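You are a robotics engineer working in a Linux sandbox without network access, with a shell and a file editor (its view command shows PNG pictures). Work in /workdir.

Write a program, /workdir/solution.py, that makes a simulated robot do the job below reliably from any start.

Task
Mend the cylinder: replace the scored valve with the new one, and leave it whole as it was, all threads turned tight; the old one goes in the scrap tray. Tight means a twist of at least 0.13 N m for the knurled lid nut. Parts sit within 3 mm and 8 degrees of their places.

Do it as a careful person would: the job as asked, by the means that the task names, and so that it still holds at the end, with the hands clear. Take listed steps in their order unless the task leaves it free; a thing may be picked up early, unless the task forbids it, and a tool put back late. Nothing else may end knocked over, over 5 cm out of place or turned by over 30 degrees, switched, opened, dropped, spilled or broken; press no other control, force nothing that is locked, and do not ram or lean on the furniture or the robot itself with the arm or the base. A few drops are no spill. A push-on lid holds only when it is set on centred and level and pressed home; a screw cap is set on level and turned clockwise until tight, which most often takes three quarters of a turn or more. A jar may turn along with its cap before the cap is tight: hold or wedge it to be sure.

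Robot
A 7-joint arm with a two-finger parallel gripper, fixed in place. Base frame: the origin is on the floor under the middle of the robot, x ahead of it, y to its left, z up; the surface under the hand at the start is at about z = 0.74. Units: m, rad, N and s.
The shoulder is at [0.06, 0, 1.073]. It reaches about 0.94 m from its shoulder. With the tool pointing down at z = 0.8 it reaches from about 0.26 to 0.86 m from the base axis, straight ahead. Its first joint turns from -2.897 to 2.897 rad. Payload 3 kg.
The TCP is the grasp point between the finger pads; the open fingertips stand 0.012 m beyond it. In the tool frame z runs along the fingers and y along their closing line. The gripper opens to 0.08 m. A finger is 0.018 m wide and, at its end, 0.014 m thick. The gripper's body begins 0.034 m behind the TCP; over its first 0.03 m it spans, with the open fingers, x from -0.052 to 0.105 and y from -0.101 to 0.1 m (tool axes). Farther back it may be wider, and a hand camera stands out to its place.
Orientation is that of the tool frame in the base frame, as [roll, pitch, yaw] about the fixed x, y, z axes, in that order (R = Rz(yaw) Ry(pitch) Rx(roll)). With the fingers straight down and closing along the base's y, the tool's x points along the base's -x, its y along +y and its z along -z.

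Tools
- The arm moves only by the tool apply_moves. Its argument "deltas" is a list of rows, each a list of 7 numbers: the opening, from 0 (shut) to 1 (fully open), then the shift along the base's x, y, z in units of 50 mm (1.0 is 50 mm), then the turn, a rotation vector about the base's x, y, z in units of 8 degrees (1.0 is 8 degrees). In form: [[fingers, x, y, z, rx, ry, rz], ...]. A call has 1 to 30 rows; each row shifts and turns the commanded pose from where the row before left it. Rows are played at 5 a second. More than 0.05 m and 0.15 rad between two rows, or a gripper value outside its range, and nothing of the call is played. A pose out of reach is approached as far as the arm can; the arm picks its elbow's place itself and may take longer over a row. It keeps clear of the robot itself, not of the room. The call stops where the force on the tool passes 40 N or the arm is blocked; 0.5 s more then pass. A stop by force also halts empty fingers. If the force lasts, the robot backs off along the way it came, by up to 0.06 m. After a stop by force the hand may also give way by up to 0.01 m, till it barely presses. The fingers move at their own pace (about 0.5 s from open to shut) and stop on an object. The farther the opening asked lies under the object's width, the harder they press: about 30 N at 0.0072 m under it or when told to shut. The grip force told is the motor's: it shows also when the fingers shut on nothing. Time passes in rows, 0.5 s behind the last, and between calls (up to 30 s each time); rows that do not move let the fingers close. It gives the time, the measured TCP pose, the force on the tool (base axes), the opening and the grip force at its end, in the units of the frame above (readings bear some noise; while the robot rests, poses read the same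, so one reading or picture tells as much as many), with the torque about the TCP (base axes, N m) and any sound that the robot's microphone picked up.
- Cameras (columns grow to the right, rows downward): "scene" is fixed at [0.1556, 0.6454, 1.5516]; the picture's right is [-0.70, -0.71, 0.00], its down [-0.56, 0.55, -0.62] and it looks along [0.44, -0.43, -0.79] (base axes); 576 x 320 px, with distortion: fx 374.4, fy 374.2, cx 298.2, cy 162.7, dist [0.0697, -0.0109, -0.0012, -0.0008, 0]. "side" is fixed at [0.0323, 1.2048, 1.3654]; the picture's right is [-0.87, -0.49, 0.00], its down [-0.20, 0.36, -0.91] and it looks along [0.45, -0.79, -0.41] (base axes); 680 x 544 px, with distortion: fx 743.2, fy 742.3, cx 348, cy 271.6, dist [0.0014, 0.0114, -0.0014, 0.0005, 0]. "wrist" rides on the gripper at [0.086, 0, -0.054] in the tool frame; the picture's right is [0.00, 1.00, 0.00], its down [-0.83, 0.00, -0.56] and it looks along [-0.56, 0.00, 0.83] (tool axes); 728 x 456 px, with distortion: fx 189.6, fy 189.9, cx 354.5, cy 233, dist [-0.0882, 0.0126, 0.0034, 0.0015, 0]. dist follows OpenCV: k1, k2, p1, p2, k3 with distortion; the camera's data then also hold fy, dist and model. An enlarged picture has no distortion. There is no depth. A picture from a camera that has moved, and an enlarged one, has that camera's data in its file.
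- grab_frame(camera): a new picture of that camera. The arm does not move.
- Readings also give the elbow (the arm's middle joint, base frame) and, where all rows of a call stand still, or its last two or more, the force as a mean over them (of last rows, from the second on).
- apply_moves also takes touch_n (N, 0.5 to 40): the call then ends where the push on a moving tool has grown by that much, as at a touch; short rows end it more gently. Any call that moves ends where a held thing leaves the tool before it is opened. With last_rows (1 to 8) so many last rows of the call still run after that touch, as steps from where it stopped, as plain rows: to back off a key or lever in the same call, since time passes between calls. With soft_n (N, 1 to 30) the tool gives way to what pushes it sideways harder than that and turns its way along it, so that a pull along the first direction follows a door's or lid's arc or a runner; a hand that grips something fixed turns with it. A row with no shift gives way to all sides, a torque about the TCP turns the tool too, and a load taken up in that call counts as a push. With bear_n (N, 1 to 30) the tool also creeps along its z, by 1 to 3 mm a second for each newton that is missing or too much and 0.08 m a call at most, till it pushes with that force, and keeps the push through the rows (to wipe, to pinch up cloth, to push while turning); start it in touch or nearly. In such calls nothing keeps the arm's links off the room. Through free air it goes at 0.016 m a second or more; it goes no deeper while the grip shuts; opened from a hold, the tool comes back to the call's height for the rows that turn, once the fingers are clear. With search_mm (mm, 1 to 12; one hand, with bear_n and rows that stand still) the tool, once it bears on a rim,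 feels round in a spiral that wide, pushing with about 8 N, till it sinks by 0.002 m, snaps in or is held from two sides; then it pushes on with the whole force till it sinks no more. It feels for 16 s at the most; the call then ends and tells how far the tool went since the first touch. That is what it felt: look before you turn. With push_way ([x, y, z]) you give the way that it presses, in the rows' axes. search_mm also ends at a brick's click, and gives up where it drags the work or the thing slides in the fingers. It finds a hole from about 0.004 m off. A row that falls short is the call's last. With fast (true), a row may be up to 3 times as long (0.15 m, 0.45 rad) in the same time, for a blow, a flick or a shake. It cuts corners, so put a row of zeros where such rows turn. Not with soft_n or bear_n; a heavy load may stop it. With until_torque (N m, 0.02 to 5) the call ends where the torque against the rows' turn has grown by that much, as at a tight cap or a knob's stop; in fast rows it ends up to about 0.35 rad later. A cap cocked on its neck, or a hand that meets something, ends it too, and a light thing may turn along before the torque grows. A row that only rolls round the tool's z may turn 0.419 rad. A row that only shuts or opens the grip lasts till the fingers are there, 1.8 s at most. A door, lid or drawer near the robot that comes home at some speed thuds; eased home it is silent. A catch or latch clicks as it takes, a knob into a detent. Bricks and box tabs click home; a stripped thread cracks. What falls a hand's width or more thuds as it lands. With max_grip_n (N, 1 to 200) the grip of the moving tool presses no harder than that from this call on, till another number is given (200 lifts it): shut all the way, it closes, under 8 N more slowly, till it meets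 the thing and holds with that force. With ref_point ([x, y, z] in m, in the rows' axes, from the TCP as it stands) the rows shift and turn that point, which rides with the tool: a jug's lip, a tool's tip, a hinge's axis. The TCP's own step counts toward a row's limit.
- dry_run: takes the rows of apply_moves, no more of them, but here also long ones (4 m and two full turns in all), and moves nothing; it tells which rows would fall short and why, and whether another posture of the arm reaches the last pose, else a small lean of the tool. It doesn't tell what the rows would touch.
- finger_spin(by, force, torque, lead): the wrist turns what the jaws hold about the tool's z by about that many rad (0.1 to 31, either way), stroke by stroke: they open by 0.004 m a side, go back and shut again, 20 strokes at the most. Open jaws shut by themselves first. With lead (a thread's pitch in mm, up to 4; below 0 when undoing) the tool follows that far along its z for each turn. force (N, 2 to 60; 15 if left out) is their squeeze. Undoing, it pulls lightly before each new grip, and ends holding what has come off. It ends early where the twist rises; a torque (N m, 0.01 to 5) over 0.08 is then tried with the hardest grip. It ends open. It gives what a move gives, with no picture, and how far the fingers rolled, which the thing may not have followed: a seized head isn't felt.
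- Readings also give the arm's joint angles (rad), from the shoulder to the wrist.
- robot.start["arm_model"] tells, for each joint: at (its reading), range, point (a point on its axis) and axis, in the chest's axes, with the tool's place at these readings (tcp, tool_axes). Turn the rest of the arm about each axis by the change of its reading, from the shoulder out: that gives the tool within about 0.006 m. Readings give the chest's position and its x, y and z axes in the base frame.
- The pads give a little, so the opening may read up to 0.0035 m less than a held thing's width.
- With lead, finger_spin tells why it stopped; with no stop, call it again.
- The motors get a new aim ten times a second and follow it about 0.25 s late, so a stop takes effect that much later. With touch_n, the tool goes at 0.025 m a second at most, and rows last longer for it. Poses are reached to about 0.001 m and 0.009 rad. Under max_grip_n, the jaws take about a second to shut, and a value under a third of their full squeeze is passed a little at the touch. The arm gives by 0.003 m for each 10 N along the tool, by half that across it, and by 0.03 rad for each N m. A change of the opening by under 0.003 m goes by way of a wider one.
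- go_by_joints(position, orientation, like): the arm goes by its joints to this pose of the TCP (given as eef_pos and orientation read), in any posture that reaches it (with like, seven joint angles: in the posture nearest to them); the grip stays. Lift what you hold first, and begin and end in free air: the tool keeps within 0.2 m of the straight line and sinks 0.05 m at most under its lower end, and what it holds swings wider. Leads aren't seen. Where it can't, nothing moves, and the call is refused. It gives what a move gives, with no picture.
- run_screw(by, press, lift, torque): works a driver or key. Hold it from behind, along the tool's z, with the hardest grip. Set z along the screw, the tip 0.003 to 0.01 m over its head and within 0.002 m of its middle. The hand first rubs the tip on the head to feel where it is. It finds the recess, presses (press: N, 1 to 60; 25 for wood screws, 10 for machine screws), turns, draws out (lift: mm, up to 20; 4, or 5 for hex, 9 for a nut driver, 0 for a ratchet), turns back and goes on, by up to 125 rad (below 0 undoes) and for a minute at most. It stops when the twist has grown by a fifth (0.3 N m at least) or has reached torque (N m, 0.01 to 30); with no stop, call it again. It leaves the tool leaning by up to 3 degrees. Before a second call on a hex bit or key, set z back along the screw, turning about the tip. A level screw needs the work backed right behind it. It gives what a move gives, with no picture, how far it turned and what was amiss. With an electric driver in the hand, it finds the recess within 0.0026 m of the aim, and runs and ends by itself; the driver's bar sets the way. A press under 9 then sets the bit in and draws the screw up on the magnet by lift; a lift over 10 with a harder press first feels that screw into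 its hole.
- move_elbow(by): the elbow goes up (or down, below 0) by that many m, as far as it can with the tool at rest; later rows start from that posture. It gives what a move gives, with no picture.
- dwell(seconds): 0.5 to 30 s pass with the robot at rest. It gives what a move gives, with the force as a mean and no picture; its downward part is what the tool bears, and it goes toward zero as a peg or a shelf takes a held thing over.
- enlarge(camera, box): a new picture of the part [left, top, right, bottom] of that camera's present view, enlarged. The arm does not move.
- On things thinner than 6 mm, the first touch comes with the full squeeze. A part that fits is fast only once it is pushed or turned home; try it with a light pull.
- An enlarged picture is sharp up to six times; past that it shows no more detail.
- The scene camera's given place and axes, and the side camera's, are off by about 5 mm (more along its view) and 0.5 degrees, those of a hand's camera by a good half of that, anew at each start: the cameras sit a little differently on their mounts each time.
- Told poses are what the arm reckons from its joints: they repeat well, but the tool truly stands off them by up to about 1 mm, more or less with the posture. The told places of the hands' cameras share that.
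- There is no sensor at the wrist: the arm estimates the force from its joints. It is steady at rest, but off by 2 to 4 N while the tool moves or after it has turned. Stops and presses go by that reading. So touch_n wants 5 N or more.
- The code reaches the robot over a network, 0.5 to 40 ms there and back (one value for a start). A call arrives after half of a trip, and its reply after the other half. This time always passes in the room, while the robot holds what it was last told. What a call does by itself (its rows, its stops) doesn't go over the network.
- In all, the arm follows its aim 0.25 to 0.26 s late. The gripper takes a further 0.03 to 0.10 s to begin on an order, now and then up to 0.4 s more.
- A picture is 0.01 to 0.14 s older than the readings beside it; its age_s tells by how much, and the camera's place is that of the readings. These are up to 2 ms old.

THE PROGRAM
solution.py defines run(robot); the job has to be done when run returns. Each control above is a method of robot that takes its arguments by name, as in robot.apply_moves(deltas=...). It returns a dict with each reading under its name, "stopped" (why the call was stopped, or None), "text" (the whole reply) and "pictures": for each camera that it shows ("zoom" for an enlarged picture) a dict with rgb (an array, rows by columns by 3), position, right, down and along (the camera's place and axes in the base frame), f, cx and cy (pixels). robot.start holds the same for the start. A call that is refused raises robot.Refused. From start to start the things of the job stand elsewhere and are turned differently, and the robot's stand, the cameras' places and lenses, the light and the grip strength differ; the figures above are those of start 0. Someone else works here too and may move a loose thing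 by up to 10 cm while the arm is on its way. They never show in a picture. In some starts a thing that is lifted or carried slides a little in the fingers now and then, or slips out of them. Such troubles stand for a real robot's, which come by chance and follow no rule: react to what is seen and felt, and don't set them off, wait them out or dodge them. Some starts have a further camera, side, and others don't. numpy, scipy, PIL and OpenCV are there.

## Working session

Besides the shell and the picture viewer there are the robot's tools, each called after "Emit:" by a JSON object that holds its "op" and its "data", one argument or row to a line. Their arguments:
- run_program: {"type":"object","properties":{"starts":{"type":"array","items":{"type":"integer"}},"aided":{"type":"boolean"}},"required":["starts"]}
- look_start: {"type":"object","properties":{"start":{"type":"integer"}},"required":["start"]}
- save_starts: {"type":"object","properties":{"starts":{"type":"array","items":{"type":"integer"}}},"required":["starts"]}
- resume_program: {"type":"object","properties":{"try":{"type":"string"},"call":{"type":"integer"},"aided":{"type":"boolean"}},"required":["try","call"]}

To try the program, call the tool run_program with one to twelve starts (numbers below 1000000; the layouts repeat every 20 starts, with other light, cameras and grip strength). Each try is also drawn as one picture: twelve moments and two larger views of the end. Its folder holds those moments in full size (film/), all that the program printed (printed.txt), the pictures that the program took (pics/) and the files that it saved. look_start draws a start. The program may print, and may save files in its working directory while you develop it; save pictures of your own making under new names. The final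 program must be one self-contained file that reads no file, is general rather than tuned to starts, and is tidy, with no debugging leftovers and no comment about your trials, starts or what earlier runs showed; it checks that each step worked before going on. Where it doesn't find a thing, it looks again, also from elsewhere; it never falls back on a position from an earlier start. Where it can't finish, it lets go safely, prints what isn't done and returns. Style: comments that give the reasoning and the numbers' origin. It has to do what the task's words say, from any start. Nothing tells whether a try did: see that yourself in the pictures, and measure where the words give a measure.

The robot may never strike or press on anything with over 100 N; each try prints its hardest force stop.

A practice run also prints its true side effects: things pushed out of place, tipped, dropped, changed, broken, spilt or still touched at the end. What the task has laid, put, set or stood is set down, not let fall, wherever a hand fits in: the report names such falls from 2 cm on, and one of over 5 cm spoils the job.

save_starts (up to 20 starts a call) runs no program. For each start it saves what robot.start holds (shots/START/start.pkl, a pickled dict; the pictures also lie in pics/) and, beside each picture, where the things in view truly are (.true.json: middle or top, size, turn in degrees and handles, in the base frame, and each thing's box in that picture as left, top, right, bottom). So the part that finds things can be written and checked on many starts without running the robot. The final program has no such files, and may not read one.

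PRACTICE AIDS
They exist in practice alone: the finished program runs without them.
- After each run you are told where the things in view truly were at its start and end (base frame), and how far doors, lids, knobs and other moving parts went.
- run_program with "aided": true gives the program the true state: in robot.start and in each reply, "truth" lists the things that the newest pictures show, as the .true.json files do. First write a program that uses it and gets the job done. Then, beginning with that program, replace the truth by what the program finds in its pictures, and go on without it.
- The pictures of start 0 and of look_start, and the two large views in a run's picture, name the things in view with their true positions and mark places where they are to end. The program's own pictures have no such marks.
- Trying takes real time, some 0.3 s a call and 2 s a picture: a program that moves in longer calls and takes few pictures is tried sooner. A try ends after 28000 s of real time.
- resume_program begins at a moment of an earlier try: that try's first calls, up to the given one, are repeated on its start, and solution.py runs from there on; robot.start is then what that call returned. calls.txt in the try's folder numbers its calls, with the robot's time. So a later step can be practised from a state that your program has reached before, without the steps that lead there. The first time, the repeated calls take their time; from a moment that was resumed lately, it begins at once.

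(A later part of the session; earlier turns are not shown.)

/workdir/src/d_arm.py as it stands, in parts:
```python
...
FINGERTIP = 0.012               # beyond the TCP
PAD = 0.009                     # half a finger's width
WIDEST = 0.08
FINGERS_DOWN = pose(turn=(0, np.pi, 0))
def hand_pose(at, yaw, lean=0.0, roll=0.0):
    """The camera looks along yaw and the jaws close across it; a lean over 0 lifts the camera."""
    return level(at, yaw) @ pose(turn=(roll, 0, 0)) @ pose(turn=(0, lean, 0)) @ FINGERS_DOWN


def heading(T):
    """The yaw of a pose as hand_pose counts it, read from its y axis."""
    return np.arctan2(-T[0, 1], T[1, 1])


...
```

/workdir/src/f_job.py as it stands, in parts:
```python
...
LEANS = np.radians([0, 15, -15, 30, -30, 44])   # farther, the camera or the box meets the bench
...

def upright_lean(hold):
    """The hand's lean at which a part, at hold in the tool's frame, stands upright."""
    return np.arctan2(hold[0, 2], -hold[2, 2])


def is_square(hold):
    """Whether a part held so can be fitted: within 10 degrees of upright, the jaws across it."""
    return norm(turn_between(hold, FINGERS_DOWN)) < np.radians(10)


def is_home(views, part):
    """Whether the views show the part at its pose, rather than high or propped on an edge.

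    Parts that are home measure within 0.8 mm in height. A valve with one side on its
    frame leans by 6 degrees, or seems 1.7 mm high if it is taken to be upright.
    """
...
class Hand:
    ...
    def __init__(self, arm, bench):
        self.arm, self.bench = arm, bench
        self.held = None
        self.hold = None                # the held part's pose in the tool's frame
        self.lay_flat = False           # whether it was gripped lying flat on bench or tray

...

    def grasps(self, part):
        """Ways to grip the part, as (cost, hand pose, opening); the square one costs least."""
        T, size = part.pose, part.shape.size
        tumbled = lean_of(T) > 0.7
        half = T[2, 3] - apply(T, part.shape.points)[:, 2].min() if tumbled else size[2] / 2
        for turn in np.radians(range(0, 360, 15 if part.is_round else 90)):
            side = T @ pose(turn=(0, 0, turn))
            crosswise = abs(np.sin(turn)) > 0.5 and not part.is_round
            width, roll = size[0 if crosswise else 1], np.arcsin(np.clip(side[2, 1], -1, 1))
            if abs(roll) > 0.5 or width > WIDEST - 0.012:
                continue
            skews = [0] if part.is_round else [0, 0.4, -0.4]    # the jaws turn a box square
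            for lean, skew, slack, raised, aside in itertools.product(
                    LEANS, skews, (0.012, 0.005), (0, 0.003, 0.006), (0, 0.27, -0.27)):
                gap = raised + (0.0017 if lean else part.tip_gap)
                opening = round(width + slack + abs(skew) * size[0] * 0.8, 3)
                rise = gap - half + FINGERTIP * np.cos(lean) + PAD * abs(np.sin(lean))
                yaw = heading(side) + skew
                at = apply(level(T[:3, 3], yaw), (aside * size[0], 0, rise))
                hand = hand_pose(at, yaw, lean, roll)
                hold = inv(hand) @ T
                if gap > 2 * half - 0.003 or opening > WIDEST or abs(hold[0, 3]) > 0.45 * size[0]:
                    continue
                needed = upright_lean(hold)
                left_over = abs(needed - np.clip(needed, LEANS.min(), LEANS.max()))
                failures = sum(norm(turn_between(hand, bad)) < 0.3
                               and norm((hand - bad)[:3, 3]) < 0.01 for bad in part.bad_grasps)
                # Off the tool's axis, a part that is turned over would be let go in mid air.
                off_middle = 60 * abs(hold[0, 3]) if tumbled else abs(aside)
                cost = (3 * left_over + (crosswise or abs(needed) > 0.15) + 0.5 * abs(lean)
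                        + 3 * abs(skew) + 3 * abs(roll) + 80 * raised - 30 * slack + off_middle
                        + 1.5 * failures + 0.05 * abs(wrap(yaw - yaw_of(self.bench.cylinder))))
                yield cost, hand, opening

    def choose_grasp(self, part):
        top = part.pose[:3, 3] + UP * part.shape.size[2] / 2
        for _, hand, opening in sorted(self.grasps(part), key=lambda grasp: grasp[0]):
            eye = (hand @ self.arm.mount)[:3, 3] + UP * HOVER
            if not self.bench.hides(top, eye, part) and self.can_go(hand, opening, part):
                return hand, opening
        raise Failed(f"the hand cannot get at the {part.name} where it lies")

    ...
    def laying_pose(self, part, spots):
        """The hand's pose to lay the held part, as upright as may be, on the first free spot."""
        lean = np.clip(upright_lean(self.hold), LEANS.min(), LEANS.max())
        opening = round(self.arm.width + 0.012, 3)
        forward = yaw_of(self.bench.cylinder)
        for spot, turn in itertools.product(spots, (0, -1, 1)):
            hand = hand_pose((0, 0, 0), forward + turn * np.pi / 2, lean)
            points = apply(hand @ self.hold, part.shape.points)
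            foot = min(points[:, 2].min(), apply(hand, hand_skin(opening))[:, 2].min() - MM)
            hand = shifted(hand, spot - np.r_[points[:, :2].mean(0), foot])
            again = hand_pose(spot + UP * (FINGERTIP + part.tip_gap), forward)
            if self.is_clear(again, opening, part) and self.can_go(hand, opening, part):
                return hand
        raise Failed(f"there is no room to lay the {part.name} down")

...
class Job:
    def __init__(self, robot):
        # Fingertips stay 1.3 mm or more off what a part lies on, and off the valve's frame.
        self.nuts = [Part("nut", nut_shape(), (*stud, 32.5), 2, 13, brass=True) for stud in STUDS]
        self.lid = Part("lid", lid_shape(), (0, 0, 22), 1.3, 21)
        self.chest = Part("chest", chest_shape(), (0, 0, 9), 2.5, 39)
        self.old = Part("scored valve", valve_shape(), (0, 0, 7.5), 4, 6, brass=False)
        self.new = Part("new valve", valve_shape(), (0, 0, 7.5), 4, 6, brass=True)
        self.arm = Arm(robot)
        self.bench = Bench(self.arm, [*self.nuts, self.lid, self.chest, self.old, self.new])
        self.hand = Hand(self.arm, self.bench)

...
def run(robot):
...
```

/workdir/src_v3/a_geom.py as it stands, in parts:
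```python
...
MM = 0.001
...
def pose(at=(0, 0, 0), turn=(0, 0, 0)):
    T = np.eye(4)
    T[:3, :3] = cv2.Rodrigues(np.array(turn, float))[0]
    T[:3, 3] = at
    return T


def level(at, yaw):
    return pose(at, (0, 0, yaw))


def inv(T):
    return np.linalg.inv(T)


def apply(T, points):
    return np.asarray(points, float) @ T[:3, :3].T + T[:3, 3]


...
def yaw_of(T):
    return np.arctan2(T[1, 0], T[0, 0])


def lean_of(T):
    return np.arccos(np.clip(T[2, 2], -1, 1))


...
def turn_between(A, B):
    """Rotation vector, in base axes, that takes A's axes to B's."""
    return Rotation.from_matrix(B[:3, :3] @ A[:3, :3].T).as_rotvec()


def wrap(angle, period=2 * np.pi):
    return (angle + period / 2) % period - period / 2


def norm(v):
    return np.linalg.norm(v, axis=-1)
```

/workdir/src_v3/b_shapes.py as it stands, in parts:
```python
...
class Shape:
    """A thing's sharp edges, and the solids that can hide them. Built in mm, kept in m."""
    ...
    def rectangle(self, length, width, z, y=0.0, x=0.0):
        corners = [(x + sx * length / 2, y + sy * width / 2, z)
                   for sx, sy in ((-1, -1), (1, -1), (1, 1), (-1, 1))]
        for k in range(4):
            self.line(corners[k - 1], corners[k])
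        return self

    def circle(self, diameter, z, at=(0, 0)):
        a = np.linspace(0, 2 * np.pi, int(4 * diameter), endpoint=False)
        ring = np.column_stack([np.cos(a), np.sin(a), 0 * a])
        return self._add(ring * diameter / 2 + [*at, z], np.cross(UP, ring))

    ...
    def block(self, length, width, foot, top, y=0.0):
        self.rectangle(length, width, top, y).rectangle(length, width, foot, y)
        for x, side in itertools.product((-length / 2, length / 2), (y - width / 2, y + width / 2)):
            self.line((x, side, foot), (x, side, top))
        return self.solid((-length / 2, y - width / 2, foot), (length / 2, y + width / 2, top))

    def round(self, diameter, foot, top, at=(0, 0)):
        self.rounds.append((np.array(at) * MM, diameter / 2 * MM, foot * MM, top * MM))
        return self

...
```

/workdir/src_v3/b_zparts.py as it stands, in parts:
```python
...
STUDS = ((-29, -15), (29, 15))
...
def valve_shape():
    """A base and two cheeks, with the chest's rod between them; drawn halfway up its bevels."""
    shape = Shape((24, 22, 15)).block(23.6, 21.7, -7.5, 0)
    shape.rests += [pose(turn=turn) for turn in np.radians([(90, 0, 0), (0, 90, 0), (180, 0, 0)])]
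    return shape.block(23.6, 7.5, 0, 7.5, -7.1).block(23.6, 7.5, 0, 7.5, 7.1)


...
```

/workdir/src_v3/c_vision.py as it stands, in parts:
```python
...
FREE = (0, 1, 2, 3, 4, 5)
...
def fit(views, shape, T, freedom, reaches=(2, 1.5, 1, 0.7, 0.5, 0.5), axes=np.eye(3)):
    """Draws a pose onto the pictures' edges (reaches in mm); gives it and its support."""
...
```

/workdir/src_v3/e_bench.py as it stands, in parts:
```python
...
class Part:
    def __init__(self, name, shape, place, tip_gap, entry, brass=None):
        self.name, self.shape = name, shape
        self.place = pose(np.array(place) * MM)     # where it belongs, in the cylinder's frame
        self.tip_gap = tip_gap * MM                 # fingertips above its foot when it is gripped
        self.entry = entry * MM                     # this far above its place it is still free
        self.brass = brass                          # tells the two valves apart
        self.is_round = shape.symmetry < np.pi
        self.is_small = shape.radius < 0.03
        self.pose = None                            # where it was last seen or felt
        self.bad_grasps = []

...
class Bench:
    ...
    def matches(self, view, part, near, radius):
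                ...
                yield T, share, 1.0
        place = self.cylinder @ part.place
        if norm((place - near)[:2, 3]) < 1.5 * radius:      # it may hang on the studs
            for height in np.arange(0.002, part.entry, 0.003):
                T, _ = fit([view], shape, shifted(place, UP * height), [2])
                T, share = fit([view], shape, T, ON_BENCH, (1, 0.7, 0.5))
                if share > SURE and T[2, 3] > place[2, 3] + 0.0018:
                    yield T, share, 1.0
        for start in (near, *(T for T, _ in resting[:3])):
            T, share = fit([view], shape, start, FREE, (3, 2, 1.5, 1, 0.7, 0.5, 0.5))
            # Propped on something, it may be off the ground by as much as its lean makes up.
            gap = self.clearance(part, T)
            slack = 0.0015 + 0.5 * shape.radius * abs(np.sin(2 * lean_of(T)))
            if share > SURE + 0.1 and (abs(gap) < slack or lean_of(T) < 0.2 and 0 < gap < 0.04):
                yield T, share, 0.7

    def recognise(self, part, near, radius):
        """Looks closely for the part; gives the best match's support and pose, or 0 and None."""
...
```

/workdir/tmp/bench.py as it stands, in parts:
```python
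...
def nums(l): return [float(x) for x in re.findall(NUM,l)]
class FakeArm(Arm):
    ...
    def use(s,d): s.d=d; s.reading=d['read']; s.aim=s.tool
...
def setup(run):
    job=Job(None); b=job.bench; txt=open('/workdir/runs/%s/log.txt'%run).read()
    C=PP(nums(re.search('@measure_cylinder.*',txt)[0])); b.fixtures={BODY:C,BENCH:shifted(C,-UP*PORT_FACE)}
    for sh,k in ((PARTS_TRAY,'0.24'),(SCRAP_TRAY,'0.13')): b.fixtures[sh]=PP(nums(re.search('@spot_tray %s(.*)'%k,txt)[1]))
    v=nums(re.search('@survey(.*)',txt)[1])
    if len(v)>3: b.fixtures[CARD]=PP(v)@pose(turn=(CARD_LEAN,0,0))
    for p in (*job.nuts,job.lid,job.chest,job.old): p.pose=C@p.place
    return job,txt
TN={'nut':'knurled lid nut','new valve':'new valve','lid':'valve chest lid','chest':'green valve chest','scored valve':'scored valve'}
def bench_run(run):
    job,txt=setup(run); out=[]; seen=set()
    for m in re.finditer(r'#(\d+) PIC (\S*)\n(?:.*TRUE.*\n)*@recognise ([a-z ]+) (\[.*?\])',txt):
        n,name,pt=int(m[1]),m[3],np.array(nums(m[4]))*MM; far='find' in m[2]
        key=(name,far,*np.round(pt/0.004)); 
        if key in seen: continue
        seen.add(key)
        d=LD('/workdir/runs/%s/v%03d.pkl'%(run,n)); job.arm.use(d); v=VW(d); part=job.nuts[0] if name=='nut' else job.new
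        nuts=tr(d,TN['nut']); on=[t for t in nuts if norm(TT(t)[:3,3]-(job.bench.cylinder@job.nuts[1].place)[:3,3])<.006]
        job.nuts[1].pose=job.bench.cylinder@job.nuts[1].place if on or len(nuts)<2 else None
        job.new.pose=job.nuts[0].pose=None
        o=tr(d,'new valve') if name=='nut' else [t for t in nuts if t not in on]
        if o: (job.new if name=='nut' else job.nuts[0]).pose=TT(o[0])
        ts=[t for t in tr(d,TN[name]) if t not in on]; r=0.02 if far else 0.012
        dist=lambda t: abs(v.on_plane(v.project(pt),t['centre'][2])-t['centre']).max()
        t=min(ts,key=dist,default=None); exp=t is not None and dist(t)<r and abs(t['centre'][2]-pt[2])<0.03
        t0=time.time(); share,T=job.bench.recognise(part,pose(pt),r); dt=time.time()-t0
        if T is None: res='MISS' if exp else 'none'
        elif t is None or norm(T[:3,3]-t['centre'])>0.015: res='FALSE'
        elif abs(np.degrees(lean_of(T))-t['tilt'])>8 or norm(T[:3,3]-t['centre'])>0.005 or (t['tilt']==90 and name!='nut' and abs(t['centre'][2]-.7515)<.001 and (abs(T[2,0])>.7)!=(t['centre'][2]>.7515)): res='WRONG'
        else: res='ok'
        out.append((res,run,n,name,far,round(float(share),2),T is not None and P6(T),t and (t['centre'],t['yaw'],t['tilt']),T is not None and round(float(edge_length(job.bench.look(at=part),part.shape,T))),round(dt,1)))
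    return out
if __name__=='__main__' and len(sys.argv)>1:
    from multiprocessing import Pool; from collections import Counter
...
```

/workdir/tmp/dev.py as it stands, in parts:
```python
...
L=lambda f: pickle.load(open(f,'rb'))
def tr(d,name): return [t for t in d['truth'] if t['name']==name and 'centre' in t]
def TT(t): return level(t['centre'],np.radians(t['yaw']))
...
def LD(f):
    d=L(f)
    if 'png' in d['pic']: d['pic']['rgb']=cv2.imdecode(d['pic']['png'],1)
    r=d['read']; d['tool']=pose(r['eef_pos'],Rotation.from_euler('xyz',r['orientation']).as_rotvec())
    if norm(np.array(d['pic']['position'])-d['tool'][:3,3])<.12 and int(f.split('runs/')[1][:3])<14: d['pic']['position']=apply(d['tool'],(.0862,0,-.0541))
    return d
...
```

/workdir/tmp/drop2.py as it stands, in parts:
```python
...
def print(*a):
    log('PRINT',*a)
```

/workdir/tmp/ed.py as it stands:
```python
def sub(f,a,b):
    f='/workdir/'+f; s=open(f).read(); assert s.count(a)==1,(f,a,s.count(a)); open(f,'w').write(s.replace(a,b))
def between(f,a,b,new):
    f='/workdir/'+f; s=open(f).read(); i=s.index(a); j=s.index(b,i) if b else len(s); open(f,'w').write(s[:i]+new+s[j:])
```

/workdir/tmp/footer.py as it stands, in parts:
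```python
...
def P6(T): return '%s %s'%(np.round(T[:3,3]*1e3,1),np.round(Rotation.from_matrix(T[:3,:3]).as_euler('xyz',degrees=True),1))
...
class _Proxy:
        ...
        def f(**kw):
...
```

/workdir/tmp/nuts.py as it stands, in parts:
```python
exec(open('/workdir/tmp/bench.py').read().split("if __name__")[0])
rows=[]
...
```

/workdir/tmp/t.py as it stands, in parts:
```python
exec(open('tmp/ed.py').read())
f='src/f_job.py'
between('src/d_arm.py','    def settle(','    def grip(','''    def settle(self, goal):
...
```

```bash
cd /workdir && rm -rf src_v3 && cp -r src src_v3 && python - <<'E'
exec(open('tmp/ed.py').read())
between('src/b_zparts.py','def lid_shape():','def valve_shape():','''def cover_shape(thickness):
    """What lid and chest have in common. Upside down, their holes lie on the other diagonal."""
    half = thickness / 2
    shape = Shape((76, 54, thickness)).block(76, 54, -half, half)
    shape.rests.append(pose(turn=(0, np.pi, 0)))
    for stud in STUDS:
        shape.circle(6.9, half, stud).circle(6.9, -half, stud)
    return shape


def lid_shape():
    return cover_shape(8).rectangle(32, 24, 4)                          # a green panel on top


def chest_shape():
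    return cover_shape(18).rectangle(40, 34, 9).rectangle(40, 34, -9)   # the valve's window


''')
E
cat > tmp/bench2.py <<'E'
exec(open('/workdir/tmp/bench.py').read().split("def bench_run")[0])
def one(run):
    job,txt=setup(run); out=[]; seen={}
    txt=txt[txt.index('@DROP'):] if '@DROP' in txt else txt
    for m in re.finditer(r'#(\d+) PIC (\S*)\n(?:.*TRUE.*\n)*@recognise (lid|chest) (\[.*?\])',txt):
        n,name,pt=int(m[1]),m[3],np.array(nums(m[4]))*MM; far='find' in m[2]
        d=L('/workdir/runs/%s/v%03d.pkl'%(run,n)); t=(tr(d,TN[name]) or [None])[0]
        exp=t is not None and abs(np.array(t['centre'])-pt).max()<(0.035 if far else .012)
        key=(name,far,exp,t and tuple(np.round(np.array(t['centre'])/.005))); seen[key]=seen.get(key,0)+1
        if seen[key]>(4 if exp else 1): continue
        d=LD('/workdir/runs/%s/v%03d.pkl'%(run,n)); job.arm.use(d); part,other=(job.lid,job.chest)[::1 if name=='lid' else -1]
        for p in (*job.nuts,job.lid,job.chest): p.pose=None
        o=tr(d,TN[other.name]); other.pose=TT(o[0]) if o else None
        t0=time.time(); share,T=job.bench.recognise(part,level(pt,yaw_of(job.bench.cylinder)),.039 if far else .012); dt=time.time()-t0
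        if T is None: res='MISS' if exp else 'none'
        elif t is None or norm(T[:3,3]-t['centre'])>0.015: res='FALSE'
        elif abs(np.degrees(lean_of(T))-t['tilt'])>5 or norm(T[:3,3]-t['centre'])>0.005: res='WRONG'
        else: res='ok'
        g=None
        if res=='ok':
            part.pose=T
            try: h,o=job.hand.choose_grasp(part); g=(P6(inv(level(T[:3,3],heading(T)))@h@FINGERS_DOWN),o)
            except Failed: g='NOGRASP'
        out.append((res,run[9:],n,name,far,round(float(share),2),T is not None and P6(T),t and (t['centre'],t['yaw'],t['tilt']),g,round(dt,1)))
    return out
if __name__=='__main__':
    from multiprocessing import Pool; from collections import Counter
    cv2.setNumThreads(1)
    R=sum(Pool(2).map(one,[f.split('/')[-1] for f in sorted(glob.glob('/workdir/runs/'+sys.argv[1]))]),[])
    print(Counter((r[0],r[3],r[4]) for r in R)); print('time',np.percentile([r[-1] for r in R],[50,90,100]))
    seen=set()
    for r in R:
        k=(r[1],r[3],r[7] and r[7][2],r[7] and round(r[7][1]/10))
        if r[0] not in('ok','none'): print(*r[:8])
        elif r[0]=='ok' and k not in seen and len(sys.argv)>2: seen.add(k); print(*r[:4],r[7],r[8])
E
python - <<'E'
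exec(open('/workdir/tmp/ed.py').read())
between('src/f_job.py','def upright_lean(hold):','def is_square','''def upright_lean(hold):
    """The hand's lean at which a part, at hold in the tool's frame, stands upright."""
    return np.arctan2(hold[0, 2], -hold[2, 2])


def laying_lean(hold, part):
    """As much of upright_lean as the bench allows.

    Lid or chest on end keep the hand 38 mm up, so that it can lean 72 degrees. Gripped at
    -30, they are then past their tipping point, and go on over when they are let go.
    """
    return np.clip(upright_lean(hold), LEANS.min(), LEANS.max() if part.is_small else 1.26)


''')
between('src/f_job.py','    def grasps(self, part):','    def choose_grasp','''    def grasps(self, part):
        """Ways to grip the part, as (cost, hand pose, opening); the square one costs least."""
        T, size = part.pose, part.shape.size
        tumbled, on_side = lean_of(T) > 0.7, abs(T[2, 2]) < np.cos(0.7)
        half = T[2, 3] - apply(T, part.shape.points)[:, 2].min() if on_side else size[2] / 2
        slope = np.zeros(2) if on_side else -T[:2, 2] / T[2, 2]
        skews = [0, 0.4, -0.4] if part.is_small and not part.is_round else [0]
        for turn in np.radians(range(0, 360, 15 if part.is_round else 90)):
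            side = T @ pose(turn=(0, 0, turn))
            crosswise = abs(np.sin(turn)) > 0.5 and not part.is_round
            width, roll = size[0 if crosswise else 1], np.arcsin(np.clip(side[2, 1], -1, 1))
            if abs(roll) > 0.5:
                continue
            asides = (0.25, -0.25) if crosswise and part.has_glands else (0, 0.25, -0.25)
            for lean, skew, slack, raised, aside in itertools.product(
                    LEANS, skews, (0.012, 0.005), (0, 0.003, 0.006), asides):
                gap = raised + (0.0017 if lean else part.tip_gap)
                opening = min(round(width + slack + abs(skew) * size[0] * 0.8, 3), WIDEST)
                yaw = heading(side) + skew          # shutting, the jaws turn a small box square
                shift = aside * size[0] * np.array([np.cos(yaw), np.sin(yaw)])
                rise = gap - half + FINGERTIP * np.cos(lean) + PAD * abs(np.sin(lean))
                hand = hand_pose(T[:3, 3] + [*shift, rise + slope @ shift], yaw, lean, roll)
                hold = inv(hand) @ T
                if gap > 2 * half - 0.003 or abs(hold[0, 3]) > 0.45 * size[0]:
                    continue
                needed = upright_lean(hold)
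                failures = sum(norm(turn_between(hand, bad)) < 0.3
                               and norm((hand - bad)[:3, 3]) < 0.01 for bad in part.bad_grasps)
                # Off the tool's axis, a part that is turned over would be let go in mid air.
                off_middle = 60 * abs(hold[0, 3]) if tumbled and part.is_small else abs(aside)
                cost = (3 * abs(needed - laying_lean(hold, part)) + crosswise + (abs(needed) > 0.15)
                        + 0.5 * abs(lean) + 3 * abs(skew) + 3 * abs(roll) + 80 * raised
                        - 30 * slack + off_middle + 1.5 * failures
                        + 0.05 * abs(wrap(yaw - yaw_of(self.bench.cylinder))))
                yield cost, hand, opening

''')
sub('src/e_bench.py','def __init__(self, name, shape, place, tip_gap, entry, brass=None):','def __init__(self, name, shape, place, tip_gap, entry, brass=None, has_glands=False):')
sub('src/e_bench.py','''        self.is_round = shape''','''        self.has_glands = has_glands                # they stick out from the middle of its ends
        self.is_round = shape''')
sub('src/f_job.py','(0, 0, 9), 2.5, 39)','(0, 0, 9), 2.5, 39, has_glands=True)')
E
nproc; time python tmp/bench2.py '021*' 1 | sed 's/np.float64//g; s/  */ /g' | cut -c1-170
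```

```text
2
Counter({('ok', 'lid', True): 18, ('ok', 'chest', False): 17, ('ok', 'chest', True): 13, ('none', 'chest', False): 10, ('MISS', 'chest', False): 8, ('none', 'lid', False)
time [0.6 1. 1.7]
ok 20 205 lid ([0.508, 0.42, 0.744], -131.0, 180) ('[ 0. 0. 12.6] [ 0. -30. -90.]', 0.08)
ok 20 365 chest ([0.466, 0.193, 0.749], -90.0, 0) ('[ 0. -0. 5.5] [-0. -0. 0.]', (0.066))
ok 20 390 chest ([0.458, 0.297, 0.758], -61.0, 168) ('[0. 0. 7.6] [ -7.1 -29.8 -176.4]', (0.066))
MISS 20 408 chest False 0.0 False ([0.458, 0.297, 0.758], -61.0, 168)
ok 20 426 chest ([0.429, 0.446, 0.749], -90.0, 180) ('[0. 0. 7.6] [ -0. -30. 0.]', (0.066))
ok 20 455 chest ([0.501, 0.374, 0.755], -100.0, 8) ('[ 0. -19. 8.6] [ 9.3 -0. -90. ]', 0.08)
ok 21 218 lid ([0.498, 0.45, 0.744], -143.0, 180) ('[-0. 0. 12.6] [ -0. -30. 0.]', (0.066))
ok 21 384 chest ([0.477, 0.266, 0.749], -90.0, 0) ('[0. 0. 5.5] [ 0.2 -0. -0. ]', (0.066))
ok 21 407 chest ([0.457, 0.356, 0.749], -88.0, 180) ('[0. 0. 7.6] [ -0. -30. -0.]', (0.066))
ok 21 445 chest ([0.43, 0.495, 0.749], 179.0, 180) ('[ 0. 0. 10.6] [ -0.2 -30. 0.1]', (0.066))
ok 21 476 chest ([0.499, 0.404, 0.755], 111.0, 8) ('[0. 0. 7.6] [-2.8 44. -1.9]', (0.066))
ok 22 217 chest ([0.518, 0.348, 0.758], -119.0, 13) ('[0. 0. 5.5] [-10.4 -0. 0. ]', (0.066))
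MISS 22 223 chest False 0.0 False ([0.518, 0.348, 0.758], -119.0, 13)
ok 22 239 chest ([0.49, 0.253, 0.749], -91.0, 0) ('[0. 0. 5.5] [-0. -0. -0.]', (0.066))
ok 22 245 lid ([0.428, 0.497, 0.744], -90.0, 0) ('[-0. -0. 9.3] [ 0. -0. -0.]', (0.066))
ok 22 318 lid ([0.529, 0.42, 0.753], -94.0, 161) ('[ 0.2 -19. 18.6] [-1.9 -0. 90.6]', 0.08)
MISS 22 454 lid True 0.0 False ([0.529, 0.42, 0.753], -94.0, 161)
WRONG 22 493 chest True 0.82 [508.9 358.6 755.1] [-18.5 0.5 121.1] ([0.509, 0.36, 0.757], -59.0, 161)
MISS 22 499 chest False 0.0 False ([0.509, 0.36, 0.757], -59.0, 161)
MISS 22 505 chest False 0.0 False ([0.508, 0.359, 0.757], -59.0, 161)
MISS 22 511 chest False 0.0 False ([0.508, 0.359, 0.757], -59.0, 161)
MISS 22 517 chest False 0.0 False ([0.508, 0.359, 0.757], -59.0, 161)
ok 23 166 lid ([0.514, 0.407, 0.753], -129.0, 169) ('[ 0. -0. 15.6] [ -6.7 -29.8 3.4]', (0.066))
ok 23 340 chest ([0.442, 0.194, 0.749], -90.0, 0) ('[0. 0. 5.5] [ 0. -0. -0.]', (0.066))
ok 23 365 chest ([0.515, 0.278, 0.749], -81.0, 180) ('[ 0. -19. 7.6] [ 0. -30. -90.]', 0.08)
MISS 25 307 lid True 0.0 False ([0.522, 0.327, 0.751], -96.0, 169)
ok 25 339 lid ([0.522, 0.327, 0.751], -96.0, 169) ('[-19. 0. 16.] [ 0.4 -30. -0.2]', (0.066))
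ok 25 477 chest ([0.455, 0.07, 0.749], -90.0, 0) ('[ 0. -0. 5.5] [-0. -0. -0.]', (0.066))
ok 25 501 chest ([0.545, 0.242, 0.749], -107.0, 180) ('[0. 0. 7.6] [ 0. -30. -0.]', (0.066))
ok 25 526 chest ([0.477, 0.396, 0.753], 179.0, 171) ('[ 0. -19. 10.6] [ -0.2 -30. 90.2]', 0.08)
WRONG 25 531 chest False 0.79 [478.2 396.1 752.7] [ 9. 0.2 179.2] ([0.477, 0.396, 0.753], 179.0, 171)
MISS 25 537 chest False 0.0 False ([0.477, 0.396, 0.753], 179.0, 171)
ok 25 556 chest ([0.48, 0.393, 0.754], 89.0, 172) ('[0. 0. 7.6] [ -0. -30. 0.]', (0.066))
WRONG 25 573 chest False 0.77 [479.7 393.2 753.8] [ 0.3 8.1 89.1] ([0.48, 0.393, 0.754], 89.0, 172)
ok 25 589 chest ([0.48, 0.396, 0.753], 0.0, 171) ('[ 0. -19. 10.6] [ -0.2 -30. 90.1]', 0.08)
ok 25 623 chest ([0.48, 0.392, 0.753], -1.0, 170) ('[ 0. 0. 13.6] [-11.3 -29.5 5.6]', (0.066))
MISS 25 629 chest False 0.0 False ([0.48, 0.392, 0.753], -1.0, 170)
ok 25 674 chest ([0.47, 0.396, 0.749], -92.0, 180) ('[ 0. -0. 7.6] [ -0. -30. -0.]', (0.066))
ok 25 757 chest ([0.48, 0.396, 0.754], -91.0, 172) ('[0. 0. 7.6] [ -0.4 -30. 0.2]', (0.066))
ok 38 178 lid ([0.213, 0.535, 0.744], -24.0, 180) ('[19. 0. 11.6] [ 0. -15. -180.]', (0.066))
real	0m43.435s
user	1m16.009s
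sys	0m0.643s
```

```bash
cd /workdir && python - <<'E'
exec(open('/workdir/tmp/ed.py').read())
sub('src/f_job.py','lean = np.clip(upright_lean(self.hold), LEANS.min(), LEANS.max())','lean = laying_lean(self.hold, part)')
sub('src/e_bench.py','''        for start in (near, *(T for T, _ in resting[:3])):
            T, share = fit([view], shape, start, FREE, (3, 2, 1.5, 1, 0.7, 0.5, 0.5))
''','''        flips = shape.rests[:1] if part.is_small else shape.rests
        for start, flip in itertools.product((near, *(T for T, _ in resting[:3])), flips):
            T, share = fit([view], shape, start @ flip, FREE, (3, 2, 1.5, 1, 0.7, 0.5, 0.5))
''')
E
python tmp/bench2.py '021*' | sed 's/np.float64//g; s/  */ /g' | cut -c1-250
```

```text
Counter({('ok', 'chest', False): 19, ('ok', 'lid', True): 18, ('ok', 'chest', True): 14, ('none', 'chest', False): 10, ('MISS', 'chest', False): 8, ('none', 'lid', False): 6, ('none', 'lid', True): 6, ('ok', 'lid', False): 5, ('none', 'chest', True):
time [0.7 1.1 1.9]
MISS 20 408 chest False 0.0 False ([0.458, 0.297, 0.758], -61.0, 168)
MISS 22 223 chest False 0.0 False ([0.518, 0.348, 0.758], -119.0, 13)
MISS 22 454 lid True 0.0 False ([0.529, 0.42, 0.753], -94.0, 161)
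MISS 22 499 chest False 0.0 False ([0.509, 0.36, 0.757], -59.0, 161)
MISS 22 505 chest False 0.0 False ([0.508, 0.359, 0.757], -59.0, 161)
MISS 22 511 chest False 0.0 False ([0.508, 0.359, 0.757], -59.0, 161)
MISS 22 517 chest False 0.0 False ([0.508, 0.359, 0.757], -59.0, 161)
MISS 25 307 lid True 0.0 False ([0.522, 0.327, 0.751], -96.0, 169)
MISS 25 537 chest False 0.0 False ([0.477, 0.396, 0.753], 179.0, 171)
MISS 25 629 chest False 0.0 False ([0.48, 0.392, 0.753], -1.0, 170)
```

```bash
cd /workdir && ls && wc -l src/* && cat tmp/build.sh tmp/footer.py tmp/drop2.py tmp/drop1.py
```

```text
__pycache__
pics
runs
shots
solution.py
src
src_v1
src_v2
src_v3
start0
tmp
   83 src/a_geom.py
   94 src/b_shapes.py
   83 src/b_zparts.py
  312 src/c_vision.py
  183 src/d_arm.py
  293 src/e_bench.py
  511 src/f_job.py
 1559 total
#!/bin/sh
cd /workdir; cat src/*.py "$@" > solution.py; python -m py_compile solution.py; python -m pyflakes solution.py 2>/dev/null | head; wc -l solution.py

# ======== development logging only
import pickle as _pk, builtins as _b, traceback as _tb, sys as _sys
import warnings; warnings.filterwarnings('ignore',message='Gimbal')
_LOG=open('log.txt','w')
def log(*a):
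    with np.printoptions(precision=2,suppress=True,linewidth=250): _b.print(*a,file=_LOG,flush=True)
def print(*a):
    log('PRINT',*a); _b.print(*a)
def P6(T): return '%s %s'%(np.round(T[:3,3]*1e3,1),np.round(Rotation.from_matrix(T[:3,:3]).as_euler('xyz',degrees=True),1))
np.set_printoptions(suppress=True)
CAP=1700
class _Cap(BaseException): pass
class _Proxy:
    def __init__(s,r): s._r=r; s.start=r.start; s.Refused=r.Refused; s.n=0; s.seen=set(); s.last=r.start; s.truth=r.start.get('truth',[])
    def __getattr__(s,name):
        def f(**kw):
            if s.last['t']>CAP: raise _Cap()
            r=getattr(s._r,name)(**kw); s.n+=1
            st='>'.join(x.name for x in _tb.extract_stack()[:-1] if x.filename.endswith('solution.py') and x.name not in('run','play','<lambda>','w','handle','<genexpr>'))
            if 'eef_pos' in r:
                s.last=r
                skip=('t:','eef_pos','orientation','wrist_force','ft_torque','grip_width','grasp_force','joint','elbow','chest','mean force')
                ex=[l[:110] for l in r['text'].split('\n') if not l.startswith(skip)]
                o={k:v for k,v in kw.items() if k not in('deltas','seconds')}
                log('#%d'%s.n,st,o or '','t',r['t'],np.array(r['eef_pos'])*1e3,r['orientation'],'F',r['wrist_force'],'Tz',r['ft_torque'][2],'w',r['grip_width'],r['grasp_force'],'q7',r['joint angles'][6],ex or '')
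            elif name=='dry_run': log('#%d'%s.n,st,r['text'][:150])
            if r.get('pictures'):
                pic=dict(list(r['pictures'].values())[0]); pic['png']=cv2.imencode('.png',pic.pop('rgb'))[1]
                _pk.dump(dict(tag=st,pic=pic,truth=r.get('truth'),read={k:v for k,v in s.last.items() if k not in('pictures','truth')},E=getattr(getattr(_Proxy,'arm',None),'mount_error',np.eye(4)) if kw.get('camera')=='wrist' else np.eye(4)),open('v%03d.pkl'%s.n,'wb'))
                log('#%d'%s.n,'PIC',st)
            if 'truth' in r:
                s.truth=r['truth']; now=set()
                for t in r['truth']:
                    if 'centre' in t and 'yaw' in t:
                        k=(t['name'],*t['centre'],t['yaw'],t['tilt']); now.add(k)
                        if k not in s.seen: log('      TRUE',*k)
                s.seen=now
            return r
        return f
_run=run
_init=Arm.__init__
def _i(self,robot): _Proxy.arm=self; _init(self,robot)
Arm.__init__=_i
def run(robot):
    try: _run(_Proxy(robot))
    except _Cap: print('CAP')

_ENV=globals()
def _trace(cls,name,show):
    f=getattr(cls,name)
    def w(self,*a,**k):
        loc={}
        def prof(frame,ev,arg):
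            if ev=='call' and frame.f_code is f.__code__: loc['f']=frame; _sys.setprofile(None)
        _sys.setprofile(prof)
        ret=None
        try: ret=f(self,*a,**k); return ret
        finally:
            _sys.setprofile(None)
            try: log('@'+name,*eval('['+show+']',{**_ENV,'ret':ret,**dict(loc['f'].f_locals)}))
            except Exception as e: log('@'+name,'?',repr(e))
    setattr(cls,name,w)
_trace(Bench,'measure_cylinder','P6(C),P6(arm.mount_error),share,felt,[round(float(support(v,WHOLE,C)),2) for v in views]')
_trace(Bench,'cylinder_in','P6(T),round(share,2)')
_trace(Bench,'spot_tray','shape.size[0],P6(T),round(share,2),seen')
_trace(Bench,'survey','foot is not None and P6(foot),(self.room>.07).sum()')
_trace(Bench,'recognise','part.name,np.round(near[:3,3]*1e3),ret[0] and (round(float(ret[0]),2),round(float(best)),P6(ret[1]))')
_trace(Hand,'choose_grasp','part.name,round(_,2),P6(hand@FINGERS_DOWN),opening')
_trace(Hand,'check_hold','part.name,round(share,2),P6(self.hold@FINGERS_DOWN),round(free[1]-slid[1],2)')
_trace(Hand,'seat','part.name,offset,P6(inv(bench.cylinder@part.place)@part.pose)')
class _M: inspect=is_home
_trace(_M,'inspect','part.name,round(share,2),P6(off),round(free[1]-upright[1],2)'); is_home=_M.inspect
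_trace(Hand,'tighten','twist,stops')

def _dropper(job,put,rng):
    st={'n':0}; arm,hand,bench=job.arm,job.hand,job.bench
    def f(part):
        if st['n']==0:
            st['n']=1
            C=bench.cylinder; d=(part.pose-C)[:3,3]*[1,1,0]; d/=norm(d); at=C[:3,3]+UP*.072+d*rng.uniform(0,.12)
            T=hand_pose(at,yaw_of(C)); v=d*0.02*rng.choice([-1,1])
            hand.travel(shifted(T,-v))
            arm.opening=arm.width+0.006; arm.play([T,shifted(T,v)]); arm.grip(0)
            log('@DROP',part.name,np.round(apply(inv(C),at)*1e3))
            raise Setback('DROP')
        put(part)
    return f
def _run(robot):
    rng=np.random.default_rng(int(abs(robot.start['pictures']['wrist']['f'])*1000))
    job=Job(robot)
    for name,step in job.steps()[:5]: step()
    parts=[job.lid,job.chest]
    for k in range(10):
        if not parts: break
        part=parts[k%len(parts)]
        try: job.hand.handle(part,job.hand.take,_dropper(job,job.hand.park,rng)); print('OK')
        except Failed as e:
            print('FAILED',e); parts.remove(part); job.stand_clear()
CAP=1150
def print(*a):
    log('PRINT',*a)

def _twist_tests(job,nut):
    arm,hand=job.arm,job.hand
    hand.straddle(nut); T0=arm.aim
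    def tz(n=3): 
        v=[]
        for _ in range(n): v.append(arm.robot.dwell(seconds=0.5)['ft_torque'][2])
        return v
    def roll(a,n,**k):
        A=arm.aim; ok=arm.play([A@pose(turn=(0,0,a*(i+1)/n)) for i in range(n)],**k); return ok,round(float(norm(turn_between(A,arm.tool))),2),arm.reading['ft_torque'][2]
    for closed in (0,1,0,1):
        roll(0.15,2); arm.grip(0 if closed else 0.031); a=tz(); b=roll(0.4,8); c=tz(); arm.grip(0.031); d=tz(); log('@T1',closed,a,b,c,d); arm.move(T0)
    for closed in (0,1,0,1,0,1):
        roll(0.15,2); arm.grip(0 if closed else 0.031); b=roll(0.6,12,until_torque=0.15); arm.grip(0.031); log('@T2',closed,b); arm.move(T0)
    for force in (12,60):
        arm.settle(T0); arm.spin(by=-1,force=60); log('@T3',force,arm.spin(by=5,force=force,lead=1,torque=0.2),arm.reading['text'].split('fingers rolled')[1][:24].replace('\n',' '))
    arm.move(shifted(arm.aim,UP*HOVER))
def _dropper(job,put,rng):
    st={'n':0}; arm,hand,bench=job.arm,job.hand,job.bench
    def f(part):
        if st['n']==0:
            st['n']=1
            C=bench.cylinder; at=apply(C,(rng.uniform(-.07,.07),rng.uniform(0.02,.15),0.07))
            T=hand_pose(at,yaw_of(C)+rng.uniform(-1,1),rng.uniform(-.2,.2))
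            hand.travel(shifted(T,UP*0.01)); v=np.r_[rng.normal(size=2),0]; v*=0.02/norm(v)
            arm.opening=arm.width+0.006; arm.play([shifted(T,v),shifted(T,2*v)]); arm.grip(0)
            log('@DROP',part.name,np.round(apply(inv(C),at)*1e3))
            raise Setback('DROP')
        put(part)
    return f
def _run(robot):
    rng=np.random.default_rng(int(abs(robot.start['pictures']['wrist']['f'])*1000))
    job=Job(robot); job.look_round()
    _twist_tests(job,job.nuts[1])
    parts=[job.nuts[0],job.new]
    for k in range(8):
        if not parts: break
        part=parts[k%len(parts)]
        try: job.hand.handle(part,_dropper(job,job.hand.park,rng)); print('OK')
        except Failed as e:
            print('FAILED',e); parts.remove(part); job.stand_clear()
CAP=900
def print(*a):
    log('PRINT',*a)
```

```bash
cd /workdir && cat src/a_geom.py src/b_shapes.py src/b_zparts.py
```

```text
"""Replaces the scored slide valve of a model steam cylinder with the new one.

Nuts, lid and chest come off and are laid on bare bench; the old valve goes in the scrap
tray; the new valve, chest, lid and nuts go on, in the order of the instruction card.
The fits leave about 0.5 mm of play, so every pose comes from matching a part's edges in
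enlarged wrist pictures: before it is gripped, in the hand, and again once it is let go.
"""
import copy
import functools
import itertools

import cv2
import numpy as np
from scipy import ndimage
from scipy.spatial.transform import Rotation

MM = 0.001
UP = np.array([0.0, 0.0, 1.0])


class Setback(Exception):
    """A step did not go as meant; it can be tried again after a fresh look."""


class Failed(Exception):
    """Trying again has not helped, or cannot."""


# ---------------------------------------------------------------- poses (4 x 4)

def pose(at=(0, 0, 0), turn=(0, 0, 0)):
    T = np.eye(4)
    T[:3, :3] = cv2.Rodrigues(np.array(turn, float))[0]
    T[:3, 3] = at
    return T


def level(at, yaw):
    return pose(at, (0, 0, yaw))


def inv(T):
    return np.linalg.inv(T)


def apply(T, points):
    return np.asarray(points, float) @ T[:3, :3].T + T[:3, 3]


def shifted(T, by):
    return pose(by) @ T


def at_height(T, z):
    return shifted(T, UP * (z - T[2, 3]))


def yaw_of(T):
    return np.arctan2(T[1, 0], T[0, 0])


def lean_of(T):
    return np.arccos(np.clip(T[2, 2], -1, 1))


def aligned(T, like, symmetry):
    """T turned about its own z, in steps of symmetry, to face as like does."""
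    yaw = yaw_of(inv(like) @ T)
    return T @ pose(turn=(0, 0, wrap(yaw, symmetry) - yaw))


def turn_between(A, B):
    """Rotation vector, in base axes, that takes A's axes to B's."""
    return Rotation.from_matrix(B[:3, :3] @ A[:3, :3].T).as_rotvec()


def wrap(angle, period=2 * np.pi):
    return (angle + period / 2) % period - period / 2


def norm(v):
    return np.linalg.norm(v, axis=-1)


# ---------------------------------------------------------------- shapes

class Shape:
    """A thing's sharp edges, and the solids that can hide them. Built in mm, kept in m."""

    def __init__(self, size=(0, 0, 0), symmetry=np.pi, face=None):
        self.size = np.array(size) * MM
        self.radius = norm(self.size[:2]) / 2
        self.symmetry = symmetry        # the turn about z after which it looks the same
        self.face = face                # height of the face to search by, if not the top
        self.points, self.along = np.zeros((0, 3)), np.zeros((0, 3))
        self.boxes, self.rounds = [], []
        self.rests = [np.eye(4)]        # the ways it can come to lie

    def _add(self, points, along):
        self.points = np.vstack([self.points, points * MM])
        self.along = np.vstack([self.along, np.broadcast_to(along, points.shape)])
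        return self

    def line(self, a, b):
        a, b = np.array(a, float), np.array(b, float)
        count = max(int(norm(b - a) / max(1.0, self.radius / MM / 35)), 2)
        return self._add(np.linspace(a, b, count + 2)[1:-1], (b - a) / norm(b - a))

    def rectangle(self, length, width, z, y=0.0, x=0.0):
        corners = [(x + sx * length / 2, y + sy * width / 2, z)
                   for sx, sy in ((-1, -1), (1, -1), (1, 1), (-1, 1))]
        for k in range(4):
            self.line(corners[k - 1], corners[k])
        return self

    def circle(self, diameter, z, at=(0, 0)):
        a = np.linspace(0, 2 * np.pi, int(4 * diameter), endpoint=False)
        ring = np.column_stack([np.cos(a), np.sin(a), 0 * a])
        return self._add(ring * diameter / 2 + [*at, z], np.cross(UP, ring))

    def solid(self, low, high):
        self.boxes.append((np.minimum(low, high) * MM, np.maximum(low, high) * MM))
        return self

    def block(self, length, width, foot, top, y=0.0):
        self.rectangle(length, width, top, y).rectangle(length, width, foot, y)
        for x, side in itertools.product((-length / 2, length / 2), (y - width / 2, y + width / 2)):
            self.line((x, side, foot), (x, side, top))
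        return self.solid((-length / 2, y - width / 2, foot), (length / 2, y + width / 2, top))

    def round(self, diameter, foot, top, at=(0, 0)):
        self.rounds.append((np.array(at) * MM, diameter / 2 * MM, foot * MM, top * MM))
        return self

    def outline(self, eye):
        """Edge points and directions seen from eye (own frame), round flanks included."""
        points, along = [self.points], [self.along]
        for at, radius, foot, top in self.rounds:
            to_eye = eye[:2] - at
            spread = np.arccos(min(radius / (norm(to_eye) + 1e-9), 1.0))
            for a in np.arctan2(to_eye[1], to_eye[0]) + np.array([-spread, spread]):
                xy = at + radius * np.array([np.cos(a), np.sin(a)])
                points.append(np.linspace([*xy, foot], [*xy, top], int((top - foot) / MM))[1:-1])
                along.append(np.tile(UP, (len(points[-1]), 1)))
        points, along = np.vstack(points), np.vstack(along)
        sight = (eye - points) / norm(eye - points)[:, None]
        seen = ~self.hides(np.eye(4), points, eye) & (norm(np.cross(sight, along)) > 0.25)
        return points[seen], along[seen]

    def hides(self, T, points, eye):
        """Which points the solids, standing at T, hide from eye."""
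        skin = 0.05 * MM                # an edge must not be hidden by its own solid
        p = apply(inv(T), points)
        ray = apply(inv(T), eye) - p + 1e-12
        hidden = np.zeros(p.shape[:-1], bool)
        for low, high in self.boxes:
            a, b = (low + skin - p) / ray, (high - skin - p) / ray
            hidden |= (np.maximum(np.minimum(a, b).max(-1), 0)
                       < np.minimum(np.maximum(a, b).min(-1), 1))
        for at, radius, foot, top in self.rounds:
            q, d = p[..., :2] - at, ray[..., :2]
            nearest = -np.sum(q * d, -1) / norm(d) ** 2
            gap = norm(q + nearest[..., None] * d)
            half = np.sqrt(np.maximum((radius - skin) ** 2 - gap ** 2, 0)) / norm(d)
            a, b = (foot + skin - p[..., 2]) / ray[..., 2], (top - skin - p[..., 2]) / ray[..., 2]
            hidden |= (np.maximum(np.maximum(nearest - half, np.minimum(a, b)), 0)
                       < np.minimum(nearest + half, np.maximum(a, b)))
        return hidden

    def skin(self, spacing):
        """Points all over the boxes, at most about spacing (m) apart."""
        points = []
        for low, high in self.boxes:
            counts = np.clip((high - low) / spacing + 2, 2, 16).astype(int)
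            grid = np.array(list(itertools.product(*map(np.linspace, low, high, counts))))
            points.append(grid[np.any((grid == low) | (grid == high), 1)])
        return np.vstack(points)


# Sizes in mm, measured on the parts. Each part's frame is at its middle with x along the
# cylinder's axis; the cylinder's own frame is at the middle of the face that the valve is on.
STUDS = ((-29, -15), (29, 15))
PORT_FACE = 0.062               # above the bench
LID_TOP = 0.026                 # above the port face
STUD_TOP = 0.036


def nut_shape():
    """A knurled ring on a narrower collar; the knurl is taken at its mean diameter."""
    shape = Shape((19, 19, 13), symmetry=0.01).round(18.6, -3.62, 6.5).round(12.4, -6.5, -3.62)
    # After a fall it may lie on the rims of collar and ring, on its side, or on its top.
    shape.rests += [pose(turn=(0, lean, 0)) for lean in np.radians([48, 90, 180])]
    shape.circle(18.6, 6.5).circle(18.6, -3.62).circle(12.4, -6.5)
    return shape.circle(6.6, 6.5).circle(6.6, -6.5)


def cover_shape(thickness):
    """What lid and chest have in common. Upside down, their holes lie on the other diagonal."""
    half = thickness / 2
    shape = Shape((76, 54, thickness)).block(76, 54, -half, half)
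    shape.rests.append(pose(turn=(0, np.pi, 0)))
    for stud in STUDS:
        shape.circle(6.9, half, stud).circle(6.9, -half, stud)
    return shape


def lid_shape():
    return cover_shape(8).rectangle(32, 24, 4)                          # a green panel on top


def chest_shape():
    return cover_shape(18).rectangle(40, 34, 9).rectangle(40, 34, -9)   # the valve's window


def valve_shape():
    """A base and two cheeks, with the chest's rod between them; drawn halfway up its bevels."""
    shape = Shape((24, 22, 15)).block(23.6, 21.7, -7.5, 0)
    shape.rests += [pose(turn=turn) for turn in np.radians([(90, 0, 0), (0, 90, 0), (180, 0, 0)])]
    return shape.block(23.6, 7.5, 0, 7.5, -7.1).block(23.6, 7.5, 0, 7.5, 7.1)


def whole_shape():
    """What shows of the cylinder while it is together."""
    shape = Shape((76, 54, 39), face=LID_TOP).block(76, 54, 18, 26).rectangle(32, 24, 26)
    shape.solid((-38, -27, 0), (38, 27, 26)).rectangle(76, 54, 0)
    for stud in STUDS:
        shape.round(18.6, 28.9, 39, stud).circle(6.6, 39, stud)
    return shape


def body_shape():
    """The stripped cylinder: port face, three ports and studs; then what is under them."""
    shape = Shape((76, 54, 36), face=0).rectangle(76, 54, 0).rectangle(4.5, 14, 0)
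    shape.rectangle(2.5, 14, 0, x=-7).rectangle(2.5, 14, 0, x=7)
    for stud in STUDS:
        shape.round(6, 0, 35, stud).circle(4, 36, stud)
    for side in (-1, 1):                            # the frame round the valve
        shape.solid((side * 12.6, -13.5, 0), (side * 14.5, 13.5, 2.5))
        shape.solid((-14.5, side * 11.6, 0), (14.5, side * 13.5, 2.5))
    for x, y, top in ((38, 27, 0), (42, 19, -5), (31, 28, -40), (75, 55, -46)):
        shape.solid((-x, -y, -62), (x, y, top))     # block, end covers, foot, base plate
    return shape.solid((-51, -5, -27), (0, 5, -17)).solid((-73, -2, -24), (0, 2, -20))  # its rod


def tray_shape(length, width):
    """The frame is on the floor, which like the rim is 4 thick."""
    shape = Shape((length, width, 13)).rectangle(length, width, 9).rectangle(length, width, -4)
    shape.rectangle(length - 8, width - 8, 9)
    x, y = length / 2, width / 2
    for side in (-1, 1):
        shape.solid((side * x, -y, -4), (side * (x - 4), y, 9))
        shape.solid((-x, side * y, -4), (x, side * (y - 4), 9))
    return shape.solid((-x, -y, -4), (x, y, 0))


WHOLE, BODY = whole_shape(), body_shape()
SCRAP_TRAY, PARTS_TRAY = tray_shape(130, 110), tray_shape(240, 230)
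BENCH = Shape().solid((-2000, -2000, -1000), (2000, 2000, 0))
CARD = Shape().solid((-215, -150, -100), (215, 0, 300))     # A3; the frame is at its foot
CARD_LEAN = np.radians(26)
```

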